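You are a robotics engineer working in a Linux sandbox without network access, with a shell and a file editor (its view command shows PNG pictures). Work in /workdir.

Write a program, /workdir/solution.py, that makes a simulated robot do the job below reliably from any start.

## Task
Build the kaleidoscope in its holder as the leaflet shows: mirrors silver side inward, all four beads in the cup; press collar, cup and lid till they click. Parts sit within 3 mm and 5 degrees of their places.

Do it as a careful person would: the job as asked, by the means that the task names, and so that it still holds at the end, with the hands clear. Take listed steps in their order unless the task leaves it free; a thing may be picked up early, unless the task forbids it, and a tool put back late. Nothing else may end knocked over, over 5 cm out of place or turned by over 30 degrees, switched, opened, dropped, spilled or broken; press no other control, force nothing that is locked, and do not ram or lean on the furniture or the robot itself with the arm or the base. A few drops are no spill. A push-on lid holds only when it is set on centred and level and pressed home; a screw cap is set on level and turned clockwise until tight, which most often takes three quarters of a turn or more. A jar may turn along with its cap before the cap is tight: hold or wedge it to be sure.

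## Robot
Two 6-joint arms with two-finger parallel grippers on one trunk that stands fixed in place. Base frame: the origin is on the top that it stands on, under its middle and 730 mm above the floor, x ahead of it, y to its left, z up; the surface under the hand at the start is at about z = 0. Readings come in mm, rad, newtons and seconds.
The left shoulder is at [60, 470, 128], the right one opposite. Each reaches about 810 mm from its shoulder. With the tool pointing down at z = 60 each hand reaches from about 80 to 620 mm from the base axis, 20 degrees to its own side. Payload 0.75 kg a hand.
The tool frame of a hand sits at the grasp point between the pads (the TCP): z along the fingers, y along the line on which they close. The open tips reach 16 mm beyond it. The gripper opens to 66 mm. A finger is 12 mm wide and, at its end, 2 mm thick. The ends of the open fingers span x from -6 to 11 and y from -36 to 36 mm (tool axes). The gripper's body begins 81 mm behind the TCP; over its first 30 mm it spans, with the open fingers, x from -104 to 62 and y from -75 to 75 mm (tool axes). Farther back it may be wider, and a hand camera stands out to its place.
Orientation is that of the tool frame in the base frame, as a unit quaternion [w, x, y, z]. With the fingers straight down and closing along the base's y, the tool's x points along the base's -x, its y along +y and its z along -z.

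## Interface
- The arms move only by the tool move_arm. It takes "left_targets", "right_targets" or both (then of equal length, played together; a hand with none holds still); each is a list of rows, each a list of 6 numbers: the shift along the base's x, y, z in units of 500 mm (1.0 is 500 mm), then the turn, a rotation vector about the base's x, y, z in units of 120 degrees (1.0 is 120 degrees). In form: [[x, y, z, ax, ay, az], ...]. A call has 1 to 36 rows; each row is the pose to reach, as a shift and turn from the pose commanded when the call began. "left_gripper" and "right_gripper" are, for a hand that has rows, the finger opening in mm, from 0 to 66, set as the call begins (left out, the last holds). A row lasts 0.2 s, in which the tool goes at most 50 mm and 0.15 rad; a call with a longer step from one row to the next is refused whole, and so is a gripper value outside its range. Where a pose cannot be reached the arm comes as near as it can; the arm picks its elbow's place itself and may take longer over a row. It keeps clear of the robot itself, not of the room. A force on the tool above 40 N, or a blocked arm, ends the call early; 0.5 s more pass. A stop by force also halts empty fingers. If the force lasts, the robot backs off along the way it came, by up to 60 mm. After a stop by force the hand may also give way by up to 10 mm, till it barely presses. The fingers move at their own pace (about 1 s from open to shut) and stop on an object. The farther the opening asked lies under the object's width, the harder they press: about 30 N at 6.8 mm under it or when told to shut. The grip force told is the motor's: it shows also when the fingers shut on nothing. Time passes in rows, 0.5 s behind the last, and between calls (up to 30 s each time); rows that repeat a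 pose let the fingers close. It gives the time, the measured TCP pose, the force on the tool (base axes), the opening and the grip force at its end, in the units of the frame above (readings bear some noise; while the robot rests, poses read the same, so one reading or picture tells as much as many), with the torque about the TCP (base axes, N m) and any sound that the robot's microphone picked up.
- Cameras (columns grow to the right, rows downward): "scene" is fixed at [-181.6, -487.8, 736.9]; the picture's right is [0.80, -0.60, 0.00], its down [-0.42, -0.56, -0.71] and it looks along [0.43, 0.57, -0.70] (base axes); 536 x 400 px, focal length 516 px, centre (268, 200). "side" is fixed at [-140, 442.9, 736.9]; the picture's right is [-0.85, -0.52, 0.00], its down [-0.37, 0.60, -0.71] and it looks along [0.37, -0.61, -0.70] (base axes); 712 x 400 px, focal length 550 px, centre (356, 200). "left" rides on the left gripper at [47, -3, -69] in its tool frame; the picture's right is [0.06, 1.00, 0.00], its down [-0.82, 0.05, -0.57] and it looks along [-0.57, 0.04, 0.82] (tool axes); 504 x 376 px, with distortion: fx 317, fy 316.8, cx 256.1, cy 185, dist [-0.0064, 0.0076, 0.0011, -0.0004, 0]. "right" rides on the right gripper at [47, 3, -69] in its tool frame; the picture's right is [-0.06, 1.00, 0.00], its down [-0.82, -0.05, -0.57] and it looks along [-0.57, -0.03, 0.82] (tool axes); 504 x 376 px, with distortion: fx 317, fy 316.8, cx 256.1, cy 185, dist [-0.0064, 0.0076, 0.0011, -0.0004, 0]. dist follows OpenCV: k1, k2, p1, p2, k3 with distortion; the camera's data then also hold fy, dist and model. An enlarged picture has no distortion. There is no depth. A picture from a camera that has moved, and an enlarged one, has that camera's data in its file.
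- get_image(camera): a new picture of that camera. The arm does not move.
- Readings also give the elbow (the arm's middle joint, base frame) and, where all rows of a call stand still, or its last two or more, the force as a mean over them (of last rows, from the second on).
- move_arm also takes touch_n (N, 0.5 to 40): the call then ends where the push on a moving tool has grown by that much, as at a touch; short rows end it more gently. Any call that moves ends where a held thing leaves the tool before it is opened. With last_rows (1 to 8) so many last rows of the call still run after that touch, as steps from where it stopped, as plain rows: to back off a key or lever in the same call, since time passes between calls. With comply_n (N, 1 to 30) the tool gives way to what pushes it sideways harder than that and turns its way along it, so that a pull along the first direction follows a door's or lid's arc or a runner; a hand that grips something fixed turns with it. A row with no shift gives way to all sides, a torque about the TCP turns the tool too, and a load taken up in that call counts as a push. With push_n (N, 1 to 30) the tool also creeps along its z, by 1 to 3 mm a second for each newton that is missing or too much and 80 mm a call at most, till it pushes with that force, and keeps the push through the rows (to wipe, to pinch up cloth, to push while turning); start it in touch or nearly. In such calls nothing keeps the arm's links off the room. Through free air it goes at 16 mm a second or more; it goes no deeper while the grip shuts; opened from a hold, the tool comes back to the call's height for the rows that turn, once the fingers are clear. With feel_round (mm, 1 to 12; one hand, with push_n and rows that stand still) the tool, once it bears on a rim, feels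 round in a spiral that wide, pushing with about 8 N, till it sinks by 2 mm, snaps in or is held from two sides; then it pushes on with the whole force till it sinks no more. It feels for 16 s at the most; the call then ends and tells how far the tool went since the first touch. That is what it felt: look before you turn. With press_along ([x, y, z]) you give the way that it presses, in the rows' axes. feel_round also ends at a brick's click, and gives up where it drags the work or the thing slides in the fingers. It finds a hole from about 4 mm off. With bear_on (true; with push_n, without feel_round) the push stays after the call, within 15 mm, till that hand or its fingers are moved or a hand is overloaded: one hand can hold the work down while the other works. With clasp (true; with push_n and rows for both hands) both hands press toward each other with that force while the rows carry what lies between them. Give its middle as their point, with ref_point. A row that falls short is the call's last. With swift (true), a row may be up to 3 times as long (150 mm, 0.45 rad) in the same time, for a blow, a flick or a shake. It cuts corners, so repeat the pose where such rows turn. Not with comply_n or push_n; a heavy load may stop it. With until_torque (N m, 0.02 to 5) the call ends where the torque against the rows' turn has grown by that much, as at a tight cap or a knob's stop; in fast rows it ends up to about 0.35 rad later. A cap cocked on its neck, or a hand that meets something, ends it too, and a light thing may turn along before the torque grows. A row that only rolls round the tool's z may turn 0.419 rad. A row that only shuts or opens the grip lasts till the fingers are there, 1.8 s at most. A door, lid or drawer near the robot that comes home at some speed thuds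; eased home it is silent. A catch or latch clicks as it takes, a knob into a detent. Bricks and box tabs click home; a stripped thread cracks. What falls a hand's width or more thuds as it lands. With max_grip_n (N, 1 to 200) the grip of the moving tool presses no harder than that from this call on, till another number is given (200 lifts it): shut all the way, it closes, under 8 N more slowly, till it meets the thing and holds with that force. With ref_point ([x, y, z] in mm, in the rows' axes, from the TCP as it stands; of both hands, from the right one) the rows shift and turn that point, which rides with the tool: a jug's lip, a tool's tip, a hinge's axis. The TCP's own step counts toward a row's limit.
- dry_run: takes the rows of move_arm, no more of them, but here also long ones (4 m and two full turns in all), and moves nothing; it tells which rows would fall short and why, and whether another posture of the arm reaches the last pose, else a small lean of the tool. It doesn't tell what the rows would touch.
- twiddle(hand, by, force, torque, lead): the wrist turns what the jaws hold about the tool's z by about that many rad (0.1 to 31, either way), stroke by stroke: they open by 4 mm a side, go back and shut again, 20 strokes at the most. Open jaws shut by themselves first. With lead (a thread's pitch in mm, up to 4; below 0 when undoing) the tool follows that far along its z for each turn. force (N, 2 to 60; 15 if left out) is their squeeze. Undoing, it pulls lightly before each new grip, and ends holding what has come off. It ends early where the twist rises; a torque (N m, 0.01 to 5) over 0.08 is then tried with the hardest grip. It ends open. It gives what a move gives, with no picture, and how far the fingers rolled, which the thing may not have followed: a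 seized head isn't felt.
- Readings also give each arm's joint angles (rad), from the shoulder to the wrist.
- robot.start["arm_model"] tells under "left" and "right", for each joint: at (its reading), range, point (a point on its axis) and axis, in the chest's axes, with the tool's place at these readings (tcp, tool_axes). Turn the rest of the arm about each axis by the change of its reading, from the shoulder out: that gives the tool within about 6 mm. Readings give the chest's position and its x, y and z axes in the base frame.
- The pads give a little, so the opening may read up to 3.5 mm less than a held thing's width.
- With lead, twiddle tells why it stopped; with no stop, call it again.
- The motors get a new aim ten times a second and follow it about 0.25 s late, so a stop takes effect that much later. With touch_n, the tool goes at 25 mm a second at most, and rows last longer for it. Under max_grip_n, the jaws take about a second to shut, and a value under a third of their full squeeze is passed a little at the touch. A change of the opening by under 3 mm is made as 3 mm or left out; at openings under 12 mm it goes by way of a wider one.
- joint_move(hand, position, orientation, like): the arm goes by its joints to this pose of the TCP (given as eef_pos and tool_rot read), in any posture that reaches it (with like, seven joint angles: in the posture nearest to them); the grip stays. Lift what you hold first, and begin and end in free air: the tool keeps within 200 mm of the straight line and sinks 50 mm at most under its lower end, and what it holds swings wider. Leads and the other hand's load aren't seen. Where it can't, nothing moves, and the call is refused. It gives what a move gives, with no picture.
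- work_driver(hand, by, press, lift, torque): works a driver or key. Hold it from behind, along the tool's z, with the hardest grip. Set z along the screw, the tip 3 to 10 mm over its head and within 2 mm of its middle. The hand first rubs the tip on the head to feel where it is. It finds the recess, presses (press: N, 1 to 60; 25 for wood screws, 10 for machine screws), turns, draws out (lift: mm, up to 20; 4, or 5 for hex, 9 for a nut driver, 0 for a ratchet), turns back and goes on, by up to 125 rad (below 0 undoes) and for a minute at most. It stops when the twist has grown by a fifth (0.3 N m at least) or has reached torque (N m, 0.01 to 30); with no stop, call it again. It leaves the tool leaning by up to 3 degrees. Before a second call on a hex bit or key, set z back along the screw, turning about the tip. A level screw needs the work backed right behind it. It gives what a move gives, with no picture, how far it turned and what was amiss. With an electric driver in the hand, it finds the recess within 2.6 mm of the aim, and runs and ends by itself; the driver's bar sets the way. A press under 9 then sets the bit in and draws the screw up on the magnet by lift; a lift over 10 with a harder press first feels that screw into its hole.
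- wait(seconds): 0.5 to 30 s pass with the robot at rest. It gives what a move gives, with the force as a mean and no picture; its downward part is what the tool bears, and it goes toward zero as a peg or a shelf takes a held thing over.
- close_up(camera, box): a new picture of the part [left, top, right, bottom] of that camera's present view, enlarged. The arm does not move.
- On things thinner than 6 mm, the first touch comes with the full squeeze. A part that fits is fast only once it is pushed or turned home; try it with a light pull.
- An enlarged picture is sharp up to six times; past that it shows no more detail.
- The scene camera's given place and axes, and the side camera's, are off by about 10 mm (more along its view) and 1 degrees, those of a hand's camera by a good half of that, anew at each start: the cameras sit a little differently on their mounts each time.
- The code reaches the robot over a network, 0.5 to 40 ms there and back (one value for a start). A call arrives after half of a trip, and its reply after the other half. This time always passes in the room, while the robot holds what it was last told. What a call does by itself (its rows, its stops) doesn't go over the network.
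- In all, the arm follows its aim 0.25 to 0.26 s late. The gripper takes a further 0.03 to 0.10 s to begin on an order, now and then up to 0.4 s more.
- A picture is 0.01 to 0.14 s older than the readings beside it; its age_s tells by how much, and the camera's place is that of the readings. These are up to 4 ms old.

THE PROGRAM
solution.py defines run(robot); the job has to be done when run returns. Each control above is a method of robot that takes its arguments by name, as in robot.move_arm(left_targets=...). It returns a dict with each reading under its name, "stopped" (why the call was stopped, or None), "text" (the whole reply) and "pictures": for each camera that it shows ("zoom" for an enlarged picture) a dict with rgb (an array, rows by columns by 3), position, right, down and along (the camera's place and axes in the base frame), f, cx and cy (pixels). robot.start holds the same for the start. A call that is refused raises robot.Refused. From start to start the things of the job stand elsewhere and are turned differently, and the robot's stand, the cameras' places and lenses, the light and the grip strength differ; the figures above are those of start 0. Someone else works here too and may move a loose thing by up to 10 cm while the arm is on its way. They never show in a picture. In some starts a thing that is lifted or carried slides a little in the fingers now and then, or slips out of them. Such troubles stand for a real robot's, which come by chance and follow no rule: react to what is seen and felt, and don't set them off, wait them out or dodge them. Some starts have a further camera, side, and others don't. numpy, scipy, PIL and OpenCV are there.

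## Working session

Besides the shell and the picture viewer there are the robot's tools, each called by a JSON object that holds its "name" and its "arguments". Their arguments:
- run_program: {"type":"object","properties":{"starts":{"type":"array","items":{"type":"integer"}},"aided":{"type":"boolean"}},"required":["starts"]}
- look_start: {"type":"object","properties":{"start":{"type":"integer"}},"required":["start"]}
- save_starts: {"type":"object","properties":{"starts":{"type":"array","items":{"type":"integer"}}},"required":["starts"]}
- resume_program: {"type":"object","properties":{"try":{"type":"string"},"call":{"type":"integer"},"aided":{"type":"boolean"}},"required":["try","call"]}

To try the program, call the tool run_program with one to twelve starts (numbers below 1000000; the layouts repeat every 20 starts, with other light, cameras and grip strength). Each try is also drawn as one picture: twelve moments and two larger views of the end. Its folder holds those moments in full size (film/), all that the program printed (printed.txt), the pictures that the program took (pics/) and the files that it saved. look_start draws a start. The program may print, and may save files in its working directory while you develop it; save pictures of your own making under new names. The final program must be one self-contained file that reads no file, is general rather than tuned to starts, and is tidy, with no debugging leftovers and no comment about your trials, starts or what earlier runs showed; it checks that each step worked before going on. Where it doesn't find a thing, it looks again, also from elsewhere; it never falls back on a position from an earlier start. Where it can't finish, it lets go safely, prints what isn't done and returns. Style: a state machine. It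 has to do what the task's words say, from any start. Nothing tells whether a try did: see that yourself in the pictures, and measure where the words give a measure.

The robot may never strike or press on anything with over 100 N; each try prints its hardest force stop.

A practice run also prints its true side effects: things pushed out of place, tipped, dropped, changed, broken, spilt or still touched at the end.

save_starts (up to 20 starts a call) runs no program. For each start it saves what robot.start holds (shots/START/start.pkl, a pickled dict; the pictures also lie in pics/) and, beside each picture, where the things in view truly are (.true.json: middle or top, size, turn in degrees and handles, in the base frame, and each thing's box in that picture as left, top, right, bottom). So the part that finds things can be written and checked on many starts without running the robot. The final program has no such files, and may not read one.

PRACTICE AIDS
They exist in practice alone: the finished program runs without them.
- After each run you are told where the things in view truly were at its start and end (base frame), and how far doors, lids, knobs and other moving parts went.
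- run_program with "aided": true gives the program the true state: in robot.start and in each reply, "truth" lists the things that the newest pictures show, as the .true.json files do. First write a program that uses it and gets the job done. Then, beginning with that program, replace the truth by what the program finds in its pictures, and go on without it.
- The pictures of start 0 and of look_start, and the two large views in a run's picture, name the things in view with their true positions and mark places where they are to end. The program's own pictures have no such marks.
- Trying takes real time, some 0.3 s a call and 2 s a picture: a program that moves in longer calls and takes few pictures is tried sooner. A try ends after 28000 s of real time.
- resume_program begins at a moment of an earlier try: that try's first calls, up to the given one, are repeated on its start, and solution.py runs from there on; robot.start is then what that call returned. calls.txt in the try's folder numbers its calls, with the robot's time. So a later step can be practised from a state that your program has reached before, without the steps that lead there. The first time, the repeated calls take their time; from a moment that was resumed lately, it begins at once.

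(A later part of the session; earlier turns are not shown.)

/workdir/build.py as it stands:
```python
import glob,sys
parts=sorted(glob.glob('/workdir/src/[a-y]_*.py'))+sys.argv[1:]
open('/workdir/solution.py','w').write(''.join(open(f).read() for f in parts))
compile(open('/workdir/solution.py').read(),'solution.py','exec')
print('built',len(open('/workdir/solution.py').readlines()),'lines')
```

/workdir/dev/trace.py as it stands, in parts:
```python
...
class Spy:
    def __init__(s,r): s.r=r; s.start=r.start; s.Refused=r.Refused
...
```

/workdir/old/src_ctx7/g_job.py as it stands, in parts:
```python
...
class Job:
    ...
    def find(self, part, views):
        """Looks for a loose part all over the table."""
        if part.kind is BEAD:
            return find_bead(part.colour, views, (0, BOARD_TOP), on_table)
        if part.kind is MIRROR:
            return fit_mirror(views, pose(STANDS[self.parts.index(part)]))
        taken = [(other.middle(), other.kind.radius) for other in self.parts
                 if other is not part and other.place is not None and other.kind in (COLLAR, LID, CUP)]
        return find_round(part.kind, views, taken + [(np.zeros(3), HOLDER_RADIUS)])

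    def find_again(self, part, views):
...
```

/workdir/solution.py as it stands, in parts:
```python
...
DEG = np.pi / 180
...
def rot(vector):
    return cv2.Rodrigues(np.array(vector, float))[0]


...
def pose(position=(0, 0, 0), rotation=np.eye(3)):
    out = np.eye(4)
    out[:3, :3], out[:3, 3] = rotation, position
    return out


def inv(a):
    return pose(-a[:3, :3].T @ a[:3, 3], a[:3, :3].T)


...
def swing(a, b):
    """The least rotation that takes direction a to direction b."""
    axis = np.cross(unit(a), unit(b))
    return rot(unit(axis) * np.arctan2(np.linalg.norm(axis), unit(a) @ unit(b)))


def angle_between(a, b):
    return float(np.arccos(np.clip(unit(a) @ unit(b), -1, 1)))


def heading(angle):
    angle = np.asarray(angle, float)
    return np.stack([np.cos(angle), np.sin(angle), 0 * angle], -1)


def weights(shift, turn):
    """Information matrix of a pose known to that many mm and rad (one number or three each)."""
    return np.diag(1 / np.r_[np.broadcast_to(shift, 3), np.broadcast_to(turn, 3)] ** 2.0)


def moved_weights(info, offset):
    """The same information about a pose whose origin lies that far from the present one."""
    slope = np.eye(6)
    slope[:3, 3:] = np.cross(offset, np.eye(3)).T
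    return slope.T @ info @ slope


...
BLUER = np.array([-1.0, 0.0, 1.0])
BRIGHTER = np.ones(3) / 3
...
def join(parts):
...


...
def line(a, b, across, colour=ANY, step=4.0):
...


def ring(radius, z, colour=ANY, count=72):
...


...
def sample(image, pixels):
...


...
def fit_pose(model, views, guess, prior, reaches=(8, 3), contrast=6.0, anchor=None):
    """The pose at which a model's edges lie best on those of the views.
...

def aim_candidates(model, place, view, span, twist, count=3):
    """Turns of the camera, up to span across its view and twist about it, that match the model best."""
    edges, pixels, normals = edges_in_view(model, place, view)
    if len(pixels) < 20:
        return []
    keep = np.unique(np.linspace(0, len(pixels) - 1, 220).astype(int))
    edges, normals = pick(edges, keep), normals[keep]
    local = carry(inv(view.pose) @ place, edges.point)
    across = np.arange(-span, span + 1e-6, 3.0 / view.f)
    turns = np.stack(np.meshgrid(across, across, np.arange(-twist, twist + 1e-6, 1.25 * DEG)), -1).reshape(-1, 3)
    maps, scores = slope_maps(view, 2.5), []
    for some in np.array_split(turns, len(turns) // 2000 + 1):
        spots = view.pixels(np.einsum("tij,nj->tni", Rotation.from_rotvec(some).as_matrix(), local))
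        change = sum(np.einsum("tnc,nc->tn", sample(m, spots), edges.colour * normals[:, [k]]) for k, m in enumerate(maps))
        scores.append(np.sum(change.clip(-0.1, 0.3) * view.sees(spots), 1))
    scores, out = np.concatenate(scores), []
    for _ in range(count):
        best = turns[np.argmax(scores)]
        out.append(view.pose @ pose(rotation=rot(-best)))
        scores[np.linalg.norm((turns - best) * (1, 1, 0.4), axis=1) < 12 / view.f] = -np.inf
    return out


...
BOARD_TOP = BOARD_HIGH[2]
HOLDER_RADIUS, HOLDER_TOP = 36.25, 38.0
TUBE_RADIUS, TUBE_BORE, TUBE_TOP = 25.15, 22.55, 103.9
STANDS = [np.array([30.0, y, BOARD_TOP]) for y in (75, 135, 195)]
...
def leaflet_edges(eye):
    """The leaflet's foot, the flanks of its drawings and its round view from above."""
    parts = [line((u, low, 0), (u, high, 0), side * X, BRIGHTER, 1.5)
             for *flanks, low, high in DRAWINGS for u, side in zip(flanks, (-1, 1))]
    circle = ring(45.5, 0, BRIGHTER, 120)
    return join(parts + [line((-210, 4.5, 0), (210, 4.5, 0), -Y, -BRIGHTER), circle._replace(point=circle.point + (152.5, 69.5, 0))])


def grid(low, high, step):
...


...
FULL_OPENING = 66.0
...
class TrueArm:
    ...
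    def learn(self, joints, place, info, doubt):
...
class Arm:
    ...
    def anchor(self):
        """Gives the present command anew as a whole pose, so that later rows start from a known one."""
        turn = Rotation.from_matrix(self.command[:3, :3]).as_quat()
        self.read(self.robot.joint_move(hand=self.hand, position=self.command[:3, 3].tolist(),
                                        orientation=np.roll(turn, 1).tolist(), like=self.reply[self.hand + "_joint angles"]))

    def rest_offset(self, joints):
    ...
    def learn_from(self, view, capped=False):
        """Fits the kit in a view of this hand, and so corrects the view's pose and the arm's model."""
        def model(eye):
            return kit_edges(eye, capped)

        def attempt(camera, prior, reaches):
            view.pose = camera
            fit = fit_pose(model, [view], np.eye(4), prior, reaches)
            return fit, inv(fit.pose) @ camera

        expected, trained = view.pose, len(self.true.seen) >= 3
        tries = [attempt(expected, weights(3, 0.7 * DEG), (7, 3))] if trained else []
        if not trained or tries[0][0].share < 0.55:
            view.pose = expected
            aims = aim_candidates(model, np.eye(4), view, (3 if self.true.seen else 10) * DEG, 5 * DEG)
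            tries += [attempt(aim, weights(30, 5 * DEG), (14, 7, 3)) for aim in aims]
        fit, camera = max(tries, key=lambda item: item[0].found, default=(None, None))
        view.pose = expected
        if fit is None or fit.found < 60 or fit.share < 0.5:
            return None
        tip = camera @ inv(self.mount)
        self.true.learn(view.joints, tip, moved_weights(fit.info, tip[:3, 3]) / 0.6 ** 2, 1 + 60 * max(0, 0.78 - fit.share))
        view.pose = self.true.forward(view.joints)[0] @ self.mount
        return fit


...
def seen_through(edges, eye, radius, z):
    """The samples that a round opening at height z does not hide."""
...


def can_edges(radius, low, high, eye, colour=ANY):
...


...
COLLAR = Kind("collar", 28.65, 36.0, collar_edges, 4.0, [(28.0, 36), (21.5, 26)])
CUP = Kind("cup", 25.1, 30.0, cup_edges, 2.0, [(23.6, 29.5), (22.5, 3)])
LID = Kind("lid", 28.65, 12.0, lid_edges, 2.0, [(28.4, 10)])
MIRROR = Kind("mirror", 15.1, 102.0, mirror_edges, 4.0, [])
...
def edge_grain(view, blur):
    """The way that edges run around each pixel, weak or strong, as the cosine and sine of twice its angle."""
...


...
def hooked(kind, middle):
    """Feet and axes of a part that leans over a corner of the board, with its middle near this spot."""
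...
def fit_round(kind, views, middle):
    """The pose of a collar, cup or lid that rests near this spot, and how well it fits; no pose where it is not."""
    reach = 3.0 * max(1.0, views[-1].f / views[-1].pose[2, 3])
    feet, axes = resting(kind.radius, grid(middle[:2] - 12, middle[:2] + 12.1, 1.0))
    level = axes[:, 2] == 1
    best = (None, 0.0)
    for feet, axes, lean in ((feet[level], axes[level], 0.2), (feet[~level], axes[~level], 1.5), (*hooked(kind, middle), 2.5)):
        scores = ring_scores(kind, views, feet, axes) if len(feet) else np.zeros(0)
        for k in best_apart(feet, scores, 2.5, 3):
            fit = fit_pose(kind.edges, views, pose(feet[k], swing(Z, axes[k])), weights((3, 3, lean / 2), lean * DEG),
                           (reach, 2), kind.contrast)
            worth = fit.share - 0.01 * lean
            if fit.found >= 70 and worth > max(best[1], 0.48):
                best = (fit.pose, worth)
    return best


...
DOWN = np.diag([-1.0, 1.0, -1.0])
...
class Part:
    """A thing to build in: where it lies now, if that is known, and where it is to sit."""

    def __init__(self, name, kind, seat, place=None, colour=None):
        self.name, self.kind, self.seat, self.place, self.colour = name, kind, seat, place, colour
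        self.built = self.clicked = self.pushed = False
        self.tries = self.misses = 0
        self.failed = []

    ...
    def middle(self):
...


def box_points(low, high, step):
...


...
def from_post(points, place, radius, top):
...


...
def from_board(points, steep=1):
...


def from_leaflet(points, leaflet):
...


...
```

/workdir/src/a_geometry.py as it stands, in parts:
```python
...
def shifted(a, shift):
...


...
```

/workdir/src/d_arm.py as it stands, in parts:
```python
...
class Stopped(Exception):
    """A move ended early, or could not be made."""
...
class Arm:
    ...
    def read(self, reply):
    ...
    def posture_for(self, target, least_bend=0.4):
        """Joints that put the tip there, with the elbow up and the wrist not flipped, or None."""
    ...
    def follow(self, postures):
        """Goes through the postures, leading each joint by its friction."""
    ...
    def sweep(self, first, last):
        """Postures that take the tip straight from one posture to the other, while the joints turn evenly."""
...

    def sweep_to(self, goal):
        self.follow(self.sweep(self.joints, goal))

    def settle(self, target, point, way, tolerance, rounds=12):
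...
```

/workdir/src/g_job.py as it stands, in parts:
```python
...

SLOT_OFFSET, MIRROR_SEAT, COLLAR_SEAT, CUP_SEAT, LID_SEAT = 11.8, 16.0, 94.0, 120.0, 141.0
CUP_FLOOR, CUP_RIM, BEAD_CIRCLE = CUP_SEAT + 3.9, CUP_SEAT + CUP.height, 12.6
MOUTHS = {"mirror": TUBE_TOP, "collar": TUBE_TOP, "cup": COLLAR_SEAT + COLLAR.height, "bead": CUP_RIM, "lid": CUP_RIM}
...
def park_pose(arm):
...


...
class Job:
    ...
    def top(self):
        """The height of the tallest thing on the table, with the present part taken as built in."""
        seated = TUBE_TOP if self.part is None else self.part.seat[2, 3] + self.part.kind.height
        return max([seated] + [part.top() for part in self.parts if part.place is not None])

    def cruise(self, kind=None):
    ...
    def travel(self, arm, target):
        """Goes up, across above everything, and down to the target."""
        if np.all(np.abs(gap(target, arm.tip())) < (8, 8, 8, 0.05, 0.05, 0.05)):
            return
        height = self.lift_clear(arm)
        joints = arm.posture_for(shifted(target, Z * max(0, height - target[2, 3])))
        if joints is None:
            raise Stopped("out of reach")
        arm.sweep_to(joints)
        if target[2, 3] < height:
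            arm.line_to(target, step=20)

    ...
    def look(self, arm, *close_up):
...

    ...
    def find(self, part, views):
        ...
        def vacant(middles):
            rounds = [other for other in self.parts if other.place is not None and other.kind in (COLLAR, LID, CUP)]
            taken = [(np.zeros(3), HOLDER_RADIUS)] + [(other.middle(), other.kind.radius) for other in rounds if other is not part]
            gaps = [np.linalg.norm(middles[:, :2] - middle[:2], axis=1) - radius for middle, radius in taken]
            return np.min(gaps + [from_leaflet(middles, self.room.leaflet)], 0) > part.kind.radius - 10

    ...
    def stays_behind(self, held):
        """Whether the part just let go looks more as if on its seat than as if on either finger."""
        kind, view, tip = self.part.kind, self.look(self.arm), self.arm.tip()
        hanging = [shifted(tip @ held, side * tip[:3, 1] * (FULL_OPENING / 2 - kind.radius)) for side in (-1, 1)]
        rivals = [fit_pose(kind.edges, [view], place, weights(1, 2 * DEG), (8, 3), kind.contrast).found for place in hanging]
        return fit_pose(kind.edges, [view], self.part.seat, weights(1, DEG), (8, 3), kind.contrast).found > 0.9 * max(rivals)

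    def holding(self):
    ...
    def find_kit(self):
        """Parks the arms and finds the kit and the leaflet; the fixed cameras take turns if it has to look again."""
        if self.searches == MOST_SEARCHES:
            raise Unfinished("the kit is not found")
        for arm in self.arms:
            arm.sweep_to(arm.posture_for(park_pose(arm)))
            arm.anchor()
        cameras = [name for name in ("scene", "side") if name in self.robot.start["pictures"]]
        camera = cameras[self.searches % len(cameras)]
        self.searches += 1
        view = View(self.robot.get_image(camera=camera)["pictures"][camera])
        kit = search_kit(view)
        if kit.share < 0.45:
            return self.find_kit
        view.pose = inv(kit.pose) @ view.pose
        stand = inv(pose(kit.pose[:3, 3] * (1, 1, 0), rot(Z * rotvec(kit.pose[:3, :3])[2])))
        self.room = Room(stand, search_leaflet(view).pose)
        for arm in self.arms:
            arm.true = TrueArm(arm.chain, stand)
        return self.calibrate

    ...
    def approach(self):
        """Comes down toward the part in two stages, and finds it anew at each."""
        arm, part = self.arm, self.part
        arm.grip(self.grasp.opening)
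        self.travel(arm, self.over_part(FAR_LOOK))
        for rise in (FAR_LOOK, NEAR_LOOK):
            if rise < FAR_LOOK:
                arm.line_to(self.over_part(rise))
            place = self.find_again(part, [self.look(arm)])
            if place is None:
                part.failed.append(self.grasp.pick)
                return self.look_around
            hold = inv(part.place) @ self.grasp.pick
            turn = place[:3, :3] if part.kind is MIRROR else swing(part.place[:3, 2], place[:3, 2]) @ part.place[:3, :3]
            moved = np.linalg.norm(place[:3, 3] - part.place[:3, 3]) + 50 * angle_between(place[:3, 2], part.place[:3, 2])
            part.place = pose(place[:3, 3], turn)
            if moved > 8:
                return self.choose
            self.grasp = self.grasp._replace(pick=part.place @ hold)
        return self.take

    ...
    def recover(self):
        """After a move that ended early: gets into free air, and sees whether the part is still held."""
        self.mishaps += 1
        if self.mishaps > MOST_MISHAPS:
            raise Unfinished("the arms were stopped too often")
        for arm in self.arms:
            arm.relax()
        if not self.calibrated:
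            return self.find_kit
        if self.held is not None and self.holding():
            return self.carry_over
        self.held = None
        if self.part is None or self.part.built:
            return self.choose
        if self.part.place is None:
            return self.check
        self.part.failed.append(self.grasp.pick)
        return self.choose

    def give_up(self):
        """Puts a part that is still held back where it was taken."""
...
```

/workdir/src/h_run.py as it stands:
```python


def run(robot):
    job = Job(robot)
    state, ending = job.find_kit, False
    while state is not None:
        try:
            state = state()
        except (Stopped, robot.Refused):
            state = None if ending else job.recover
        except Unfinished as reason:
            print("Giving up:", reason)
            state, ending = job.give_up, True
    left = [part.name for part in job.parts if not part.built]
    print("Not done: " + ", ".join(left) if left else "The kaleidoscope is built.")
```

View /workdir/runs/028_start303/film.png

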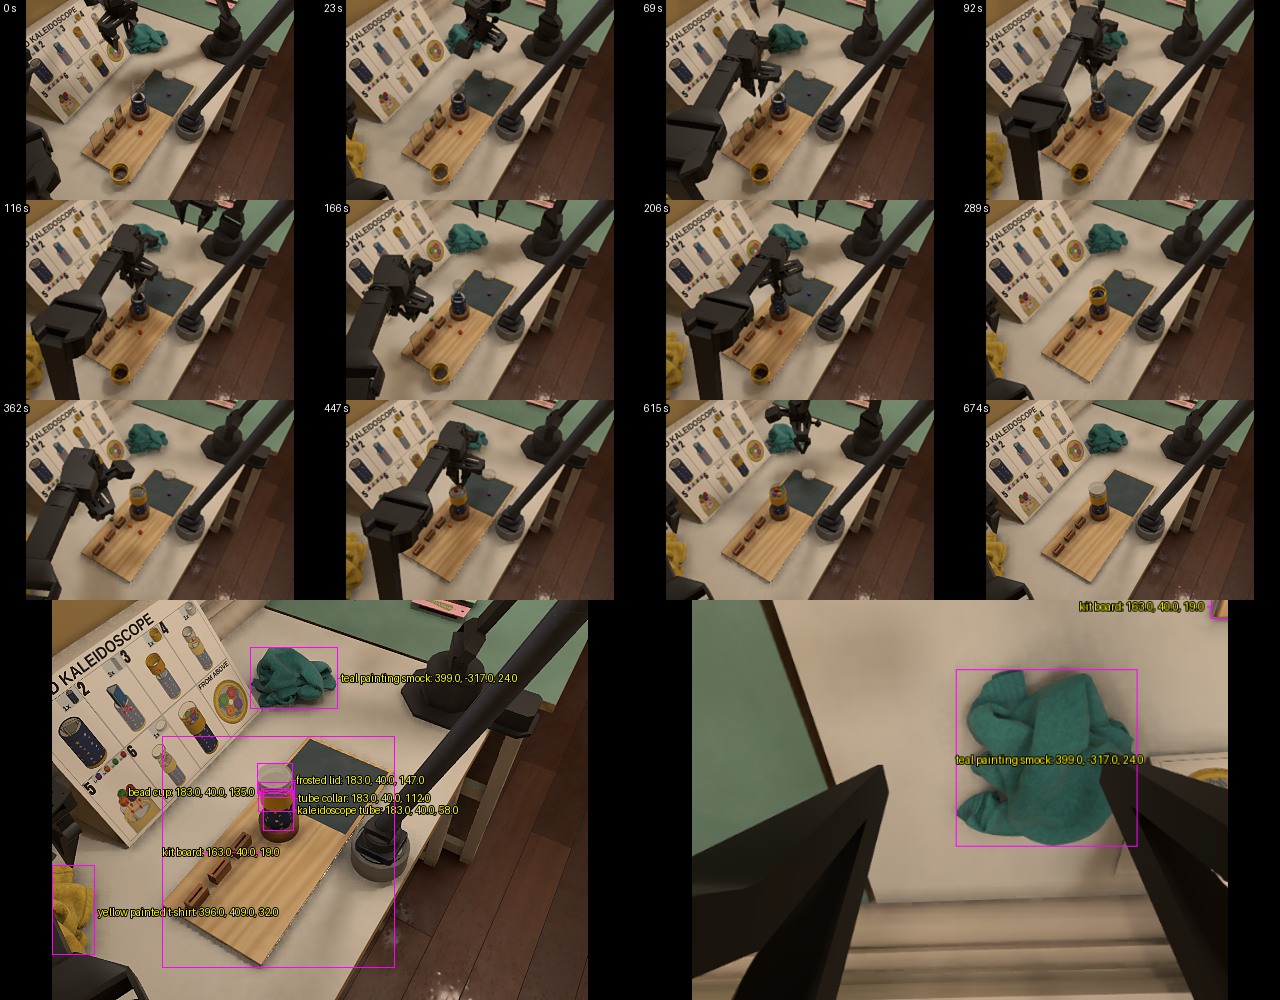

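```bash
cd /workdir && python3 - <<'E'
def sub(path,a,b):
    s=open(path).read(); assert s.count(a)==1,(path,a,s.count(a)); open(path,'w').write(s.replace(a,b))
G='src/g_job.py'; D='src/d_arm.py'
sub(D,'''    def sweep_to(self, goal):
        self.follow(self.sweep(self.joints, goal))
''','''    def sweep_to(self, target):
        goal = self.posture_for(target)
        if goal is None:
            raise Stopped("out of reach")
        self.follow(self.sweep(self.joints, goal))
''')
sub(G,'''        joints = arm.posture_for(shifted(target, Z * max(0, height - target[2, 3])))
        if joints is None:
            raise Stopped("out of reach")
        arm.sweep_to(joints)
''','''        arm.sweep_to(shifted(target, Z * max(0, height - target[2, 3])))
''')
sub(G,'arm.sweep_to(arm.posture_for(park_pose(arm)))','arm.sweep_to(park_pose(arm))')
sub(G,'''        self.part.failed.append(self.grasp.pick)
        return self.choose

    def give_up''','''        if self.grasp is not None:
            self.part.failed.append(self.grasp.pick)
        return self.choose

    def give_up''')
sub('src/h_run.py','except (Stopped, robot.Refused):','except (Stopped, robot.Refused, np.linalg.LinAlgError):')
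E
python3 build.py; awk 'length>120 {print FILENAME": "FNR": "$0}' src/*.py
```

```text
built 1710 lines
src/b_edges.py: 67:                     parts.append(line(centre - along, centre + along, beside, colour, max(0.6, 2 * np.linalg.norm(along) / count)))
src/b_edges.py: 233:         change = sum(np.einsum("tnc,nc->tn", sample(m, spots), edges.colour * normals[:, [k]]) for k, m in enumerate(maps))
src/c_kit.py: 77:     return join(parts + [line((-210, 4.5, 0), (210, 4.5, 0), -Y, -BRIGHTER), circle._replace(point=circle.point + (152.5, 69.5, 0))])
src/c_kit.py: 98:         change = sum(np.einsum("tnc,nc->tn", sample(m, pixels), edges.colour * normals[:, [k]]) for k, m in enumerate(maps))
src/d_arm.py: 202:                                         orientation=np.roll(turn, 1).tolist(), like=self.reply[self.hand + "_joint angles"]))
src/d_arm.py: 340:         self.true.learn(view.joints, tip, moved_weights(fit.info, tip[:3, 3]) / 0.6 ** 2, 1 + 60 * max(0, 0.78 - fit.share))
src/e_parts.py: 24:     return join([can_edges(28.65, 0, 36, eye, BLUER), seen_through(seen_through(inner, eye, 26.9, 36), eye, 21.4, 25.9)])
src/e_parts.py: 53: BEAD_TINTS = {"red": (1, -0.5, -0.5), "green": (-0.3, 0.8, -0.5), "orange": (0.75, -0.1, -0.65), "purple": (0.2, -0.8, 0.6)}
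src/e_parts.py: 98:         grain = edge_grain(view, 1.3 * max(1.0, view.f / np.median(np.linalg.norm(feet[near] - view.pose[:3, 3], axis=1))))
src/e_parts.py: 124:     axes = np.array([np.sin(lean) * way + np.cos(lean) * Z for lean in np.arange(12, 29, 4) * DEG for way in heading(turns)])
src/e_parts.py: 126:     feet = [np.c_[spots - axis[:2] * kind.height / 2, np.full(len(spots), kind.radius * np.hypot(*axis[:2]))] for axis in axes]
src/e_parts.py: 136:     for feet, axes, lean in ((feet[level], axes[level], 0.2), (feet[~level], axes[~level], 1.5), (*hooked(kind, middle), 2.5)):
src/e_parts.py: 163:     hulls = [cv2.moments(cv2.convexHull(c)) for c in cv2.findContours(mask, cv2.RETR_EXTERNAL, cv2.CHAIN_APPROX_SIMPLE)[0]]
src/e_parts.py: 164:     blobs = np.array([(m["m10"] / m["m00"], m["m01"] / m["m00"], m["m00"]) for m in hulls if m["m00"] > 20]).reshape(-1, 3)
src/e_parts.py: 194:     """The pose of a bead that lies within a few mm of this spot, or None; found by its outline, as its top may glare."""
src/f_plan.py: 34: BODY_POINTS = np.concatenate([box_points((-32, -76, -127), (32, 76, -97), 12), box_points((-108, -26, -140), (-32, 26, -97), 13),
src/f_plan.py: 35:                               box_points((28, -24, -127), (62, 24, -80), 12), box_points((-45, -45, -230), (45, 45, -150), 30)])
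src/f_plan.py: 75:     gaps = [from_post(points, np.eye(4), TUBE_RADIUS, TUBE_TOP), from_post(points, np.eye(4), HOLDER_RADIUS, HOLDER_TOP),
src/f_plan.py: 76:             from_post(points, room.trunk, 50, 60), from_post(points, room.trunk, 25, 400), from_leaflet(points, room.leaflet) - 3,
src/f_plan.py: 97:     return [(pose((height + 4) * Z, rot(Z * yaw) @ rot(Y * pitch) @ DOWN) @ pose((4 - 4 * abs(np.sin(pitch))) * Z), pitch)
src/f_plan.py: 114:             choices.append((0.3 * abs(joints[5]) + 2 * abs(np.sin(joints[5])) + 3 * abs(joints[3]) - 2 * min(joints[2], 1.1), put))
src/g_job.py: 26:     room = np.min([np.linalg.norm((spots - bead[:3, 3])[:, :2], axis=1) for bead in beads] + [np.full(len(spots), 99)], 0)
src/g_job.py: 52:         self.parts = [Part(f"mirror {k + 1}", MIRROR, pose(rotation=rot(Z * k * 120 * DEG)) @ pose((SLOT_OFFSET, 0, MIRROR_SEAT)),
src/g_job.py: 125:             taken = [(np.zeros(3), HOLDER_RADIUS)] + [(other.middle(), other.kind.radius) for other in rounds if other is not part]
src/g_job.py: 171:         rivals = [fit_pose(kind.edges, [view], place, weights(1, 2 * DEG), (8, 3), kind.contrast).found for place in hanging]
src/g_job.py: 172:         return fit_pose(kind.edges, [view], self.part.seat, weights(1, DEG), (8, 3), kind.contrast).found > 0.9 * max(rivals)
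src/g_job.py: 294:             moved = np.linalg.norm(place[:3, 3] - part.place[:3, 3]) + 50 * angle_between(place[:3, 2], part.place[:3, 2])
```

```bash
cd /workdir && python3 - <<'E'
def sub(path,a,b):
    s=open(path).read(); assert s.count(a)==1,(path,a,s.count(a)); open(path,'w').write(s.replace(a,b))
B,C,D,E_,F,G=['src/'+n+'.py' for n in 'b_edges c_kit d_arm e_parts f_plan g_job'.split()]
sub(B,'''                    parts.append(line(centre - along, centre + along, beside, colour, max(0.6, 2 * np.linalg.norm(along) / count)))
''','''                    step = max(0.6, 2 * np.linalg.norm(along) / count)
                    parts.append(line(centre - along, centre + along, beside, colour, step))
''')
sub(B,'''def aim_candidates(''','''def expected_change(maps, pixels, colour, normals):
    """How much of the expected change of colour lies across each edge sample, for many guesses at once."""
    return sum(np.einsum("tnc,nc->tn", sample(m, pixels), colour * normals[:, [k]]) for k, m in enumerate(maps))


def aim_candidates(''')
sub(B,'''change = sum(np.einsum("tnc,nc->tn", sample(m, spots), edges.colour * normals[:, [k]]) for k, m in enumerate(maps))''','''change = expected_change(maps, spots, edges.colour, normals)''')
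sub(C,'''change = sum(np.einsum("tnc,nc->tn", sample(m, pixels), edges.colour * normals[:, [k]]) for k, m in enumerate(maps))''','''change = expected_change(maps, pixels, edges.colour, normals)''')
sub(C,'''    circle = ring(45.5, 0, BRIGHTER, 120)
    return join(parts + [line((-210, 4.5, 0), (210, 4.5, 0), -Y, -BRIGHTER), circle._replace(point=circle.point + (152.5, 69.5, 0))])
''','''    foot, circle = line((-210, 4.5, 0), (210, 4.5, 0), -Y, -BRIGHTER), ring(45.5, 0, BRIGHTER, 120)
    return join(parts + [foot, circle._replace(point=circle.point + (152.5, 69.5, 0))])
''')
sub(D,'''        turn = Rotation.from_matrix(self.command[:3, :3]).as_quat()
        self.read(self.robot.joint_move(hand=self.hand, position=self.command[:3, 3].tolist(),
                                        orientation=np.roll(turn, 1).tolist(), like=self.reply[self.hand + "_joint angles"]))
''','''        turn = np.roll(Rotation.from_matrix(self.command[:3, :3]).as_quat(), 1)
        self.read(self.robot.joint_move(hand=self.hand, position=self.command[:3, 3].tolist(),
                                        orientation=turn.tolist(), like=self.reply[self.hand + "_joint angles"]))
''')
sub(D,'''        tip = camera @ inv(self.mount)
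        self.true.learn(view.joints, tip, moved_weights(fit.info, tip[:3, 3]) / 0.6 ** 2, 1 + 60 * max(0, 0.78 - fit.share))
''','''        tip, doubt = camera @ inv(self.mount), 1 + 60 * max(0, 0.78 - fit.share)
        self.true.learn(view.joints, tip, moved_weights(fit.info, tip[:3, 3]) / 0.6 ** 2, doubt)
''')
sub(E_,'''    return join([can_edges(28.65, 0, 36, eye, BLUER), seen_through(seen_through(inner, eye, 26.9, 36), eye, 21.4, 25.9)])
''','''    inner = seen_through(seen_through(inner, eye, 26.9, 36), eye, 21.4, 25.9)
    return join([can_edges(28.65, 0, 36, eye, BLUER), inner])
''')
sub(E_,'''"green": (-0.3, 0.8, -0.5), "orange": (0.75''','''"green": (-0.3, 0.8, -0.5),
              "orange": (0.75''')
sub(E_,'''        grain = edge_grain(view, 1.3 * max(1.0, view.f / np.median(np.linalg.norm(feet[near] - view.pose[:3, 3], axis=1))))
''','''        distance = np.median(np.linalg.norm(feet[near] - view.pose[:3, 3], axis=1))
        grain = edge_grain(view, 1.3 * max(1.0, view.f / distance))
''')
sub(E_,'''    axes = np.array([np.sin(lean) * way + np.cos(lean) * Z for lean in np.arange(12, 29, 4) * DEG for way in heading(turns)])
    spots = grid(middle[:2] - 4.5, middle[:2] + 4.6, 1.5)
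    feet = [np.c_[spots - axis[:2] * kind.height / 2, np.full(len(spots), kind.radius * np.hypot(*axis[:2]))] for axis in axes]
''','''    leans, spots = np.arange(12, 29, 4) * DEG, grid(middle[:2] - 4.5, middle[:2] + 4.6, 1.5)
    axes = np.array([np.sin(lean) * way + np.cos(lean) * Z for lean in leans for way in heading(turns)])
    feet = [np.c_[spots - axis[:2] * kind.height / 2, np.full(len(spots), kind.radius * np.hypot(*axis[:2]))]
            for axis in axes]
''')
sub(E_,'''    best = (None, 0.0)
    for feet, axes, lean in ((feet[level], axes[level], 0.2), (feet[~level], axes[~level], 1.5), (*hooked(kind, middle), 2.5)):
''','''    cases = (feet[level], axes[level], 0.2), (feet[~level], axes[~level], 1.5), (*hooked(kind, middle), 2.5)
    best = (None, 0.0)
    for feet, axes, lean in cases:
''')
sub(E_,'''    hulls = [cv2.moments(cv2.convexHull(c)) for c in cv2.findContours(mask, cv2.RETR_EXTERNAL, cv2.CHAIN_APPROX_SIMPLE)[0]]
    blobs = np.array([(m["m10"] / m["m00"], m["m01"] / m["m00"], m["m00"]) for m in hulls if m["m00"] > 20]).reshape(-1, 3)
    rays = view.rays(blobs[:, :2])
    return rays, (np.sqrt(blobs[:, 2] / np.pi) + 0.7) / view.f * (rays @ view.pose[:3, 2]) ** 1.5
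''','''    outlines = cv2.findContours(mask, cv2.RETR_EXTERNAL, cv2.CHAIN_APPROX_SIMPLE)[0]
    hulls = [cv2.moments(cv2.convexHull(outline)) for outline in outlines]
    blobs = np.array([(m["m10"], m["m01"], m["m00"]) for m in hulls if m["m00"] > 20]).reshape(-1, 3)
    rays = view.rays(blobs[:, :2] / blobs[:, 2:])
    return rays, (np.sqrt(blobs[:, 2] / np.pi) + 0.7) / view.f * (rays @ view.pose[:3, 2]) ** 1.5
''')
sub(E_,'''"""The pose of a bead that lies within a few mm of this spot, or None; found by its outline, as its top may glare."""''','''"""The pose of a bead within a few mm of this spot, or None; found by its outline, as its top may glare."""''')
sub(F,'''BODY_POINTS = np.concatenate([box_points((-32, -76, -127), (32, 76, -97), 12), box_points((-108, -26, -140), (-32, 26, -97), 13),
                              box_points((28, -24, -127), (62, 24, -80), 12), box_points((-45, -45, -230), (45, 45, -150), 30)])
''','''BODY_POINTS = np.concatenate([box_points((-32, -76, -127), (32, 76, -97), 12),
                              box_points((-108, -26, -140), (-32, 26, -97), 13),
                              box_points((28, -24, -127), (62, 24, -80), 12),
                              box_points((-45, -45, -230), (45, 45, -150), 30)])
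''')
sub(F,'''    gaps = [from_post(points, np.eye(4), TUBE_RADIUS, TUBE_TOP), from_post(points, np.eye(4), HOLDER_RADIUS, HOLDER_TOP),
            from_post(points, room.trunk, 50, 60), from_post(points, room.trunk, 25, 400), from_leaflet(points, room.leaflet) - 3,
            body[:, 2] - 5, from_board(body) - 5, from_board(fingers, steep=10)]
''','''    posts = [(np.eye(4), TUBE_RADIUS, TUBE_TOP), (np.eye(4), HOLDER_RADIUS, HOLDER_TOP),
             (room.trunk, 50, 60), (room.trunk, 25, 400)]
    gaps = [from_leaflet(points, room.leaflet) - 3, body[:, 2] - 5, from_board(body) - 5, from_board(fingers, steep=10)]
    gaps += [from_post(points, *post) for post in posts]
''')
sub(F,'''    return [(pose((height + 4) * Z, rot(Z * yaw) @ rot(Y * pitch) @ DOWN) @ pose((4 - 4 * abs(np.sin(pitch))) * Z), pitch)
            for yaw in np.arange(0, 360, 10) * DEG for pitch in np.arange(-36, 37, 6) * DEG]
''','''    out = []
    for yaw, pitch in itertools.product(np.arange(0, 360, 10) * DEG, np.arange(-36, 37, 6) * DEG):
        pads = pose((height + 4) * Z, rot(Z * yaw) @ rot(Y * pitch) @ DOWN)
        out.append((pads @ pose((4 - 4 * abs(np.sin(pitch))) * Z), pitch))
    return out
''')
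sub(F,'''            choices.append((0.3 * abs(joints[5]) + 2 * abs(np.sin(joints[5])) + 3 * abs(joints[3]) - 2 * min(joints[2], 1.1), put))
''','''            strain = 0.3 * abs(joints[5]) + 2 * abs(np.sin(joints[5])) + 3 * abs(joints[3]) - 2 * min(joints[2], 1.1)
            choices.append((strain, put))
''')
sub(G,'''    room = np.min([np.linalg.norm((spots - bead[:3, 3])[:, :2], axis=1) for bead in beads] + [np.full(len(spots), 99)], 0)
''','''    room = np.array([min((np.hypot(*(spot - bead[:3, 3])[:2]) for bead in beads), default=0) for spot in spots])
''')
sub(G,'''        self.parts = [Part(f"mirror {k + 1}", MIRROR, pose(rotation=rot(Z * k * 120 * DEG)) @ pose((SLOT_OFFSET, 0, MIRROR_SEAT)),
                           pose(stand)) for k, stand in enumerate(STANDS)]
''','''        self.parts = [Part(f"mirror {k + 1}", MIRROR, slot) for k, slot in enumerate(SLOTS)]
''')
sub(G,'''SLOT_OFFSET, MIRROR_SEAT, COLLAR_SEAT, CUP_SEAT, LID_SEAT = 11.8, 16.0, 94.0, 120.0, 141.0
''','''MIRROR_SEAT, COLLAR_SEAT, CUP_SEAT, LID_SEAT = 16.0, 94.0, 120.0, 141.0
SLOTS = [pose(11.8 * heading(turn) + MIRROR_SEAT * Z, rot(Z * turn)) for turn in np.array([0, 120, 240]) * DEG]
''')
sub(G,'''        return max([seated] + [part.top() for part in self.parts if part.place is not None])
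''','''        tops = [part.top() for part in self.parts if part.place is not None]
        return max([seated, BOARD_TOP + MIRROR.height] + tops)
''')
sub(G,'''        seated = TUBE_TOP if self.part is None else''','''        seated = 0 if self.part is None else''')
sub(F,'''    def __init__(self, name, kind, seat, place=None, colour=None):
        self.name, self.kind, self.seat, self.place, self.colour = name, kind, seat, place, colour
''','''    def __init__(self, name, kind, seat, colour=None):
        self.name, self.kind, self.seat, self.colour = name, kind, seat, colour
        self.place = None
''')
sub(G,'''            rounds = [other for other in self.parts if other.place is not None and other.kind in (COLLAR, LID, CUP)]
            taken = [(np.zeros(3), HOLDER_RADIUS)] + [(other.middle(), other.kind.radius) for other in rounds if other is not part]
''','''            taken = [(other.middle(), other.kind.radius) for other in self.parts
                     if other is not part and other.place is not None and other.kind in (COLLAR, LID, CUP)]
            taken.append((np.zeros(3), HOLDER_RADIUS))
''')
sub(G,'''        kind, view, tip = self.part.kind, self.look(self.arm), self.arm.tip()
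        hanging = [shifted(tip @ held, side * tip[:3, 1] * (FULL_OPENING / 2 - kind.radius)) for side in (-1, 1)]
        rivals = [fit_pose(kind.edges, [view], place, weights(1, 2 * DEG), (8, 3), kind.contrast).found for place in hanging]
        return fit_pose(kind.edges, [view], self.part.seat, weights(1, DEG), (8, 3), kind.contrast).found > 0.9 * max(rivals)
''','''        def found(place, turn):
            return fit_pose(kind.edges, [view], place, weights(1, turn), (8, 3), kind.contrast).found

        kind, view, tip = self.part.kind, self.look(self.arm), self.arm.tip()
        hanging = [shifted(tip @ held, side * tip[:3, 1] * (FULL_OPENING / 2 - kind.radius)) for side in (-1, 1)]
        return found(self.part.seat, DEG) > 0.9 * max(found(place, 2 * DEG) for place in hanging)
''')
sub(G,'''            hold = inv(part.place) @ self.grasp.pick
            turn = place[:3, :3] if part.kind is MIRROR else swing(part.place[:3, 2], place[:3, 2]) @ part.place[:3, :3]
            moved = np.linalg.norm(place[:3, 3] - part.place[:3, 3]) + 50 * angle_between(place[:3, 2], part.place[:3, 2])
            part.place = pose(place[:3, 3], turn)
            if moved > 8:
                return self.choose
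            self.grasp = self.grasp._replace(pick=part.place @ hold)
''','''            before = part.place
            turn = place[:3, :3] if part.kind is MIRROR else swing(before[:3, 2], place[:3, 2]) @ before[:3, :3]
            part.place = pose(place[:3, 3], turn)
            if np.linalg.norm(place[:3, 3] - before[:3, 3]) + 50 * angle_between(place[:3, 2], before[:3, 2]) > 8:
                return self.choose
            self.grasp = self.grasp._replace(pick=part.place @ inv(before) @ self.grasp.pick)
''')
E
python3 build.py; awk 'length>120 {print FILENAME": "FNR": "$0}' src/*.py; grep -n "def top" -A7 src/g_job.py; python3 -m pyflakes solution.py 2>&1 | head; python3 build.py dev/trace.py
```

```text
built 1733 lines
72:    def top(self):
73-        """The height of the tallest thing on the table, with the present part taken as built in."""
74-        seated = 0 if self.part is None else self.part.seat[2, 3] + self.part.kind.height
75-        tops = [part.top() for part in self.parts if part.place is not None]
76-        return max([seated, BOARD_TOP + MIRROR.height] + tops)
77-
78-    def cruise(self, kind=None):
79-        return self.top() + (GRIPS["mirror"][0] + 18 if kind is MIRROR else 40)
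python3.13: No module named pyflakes
built 1848 lines
```

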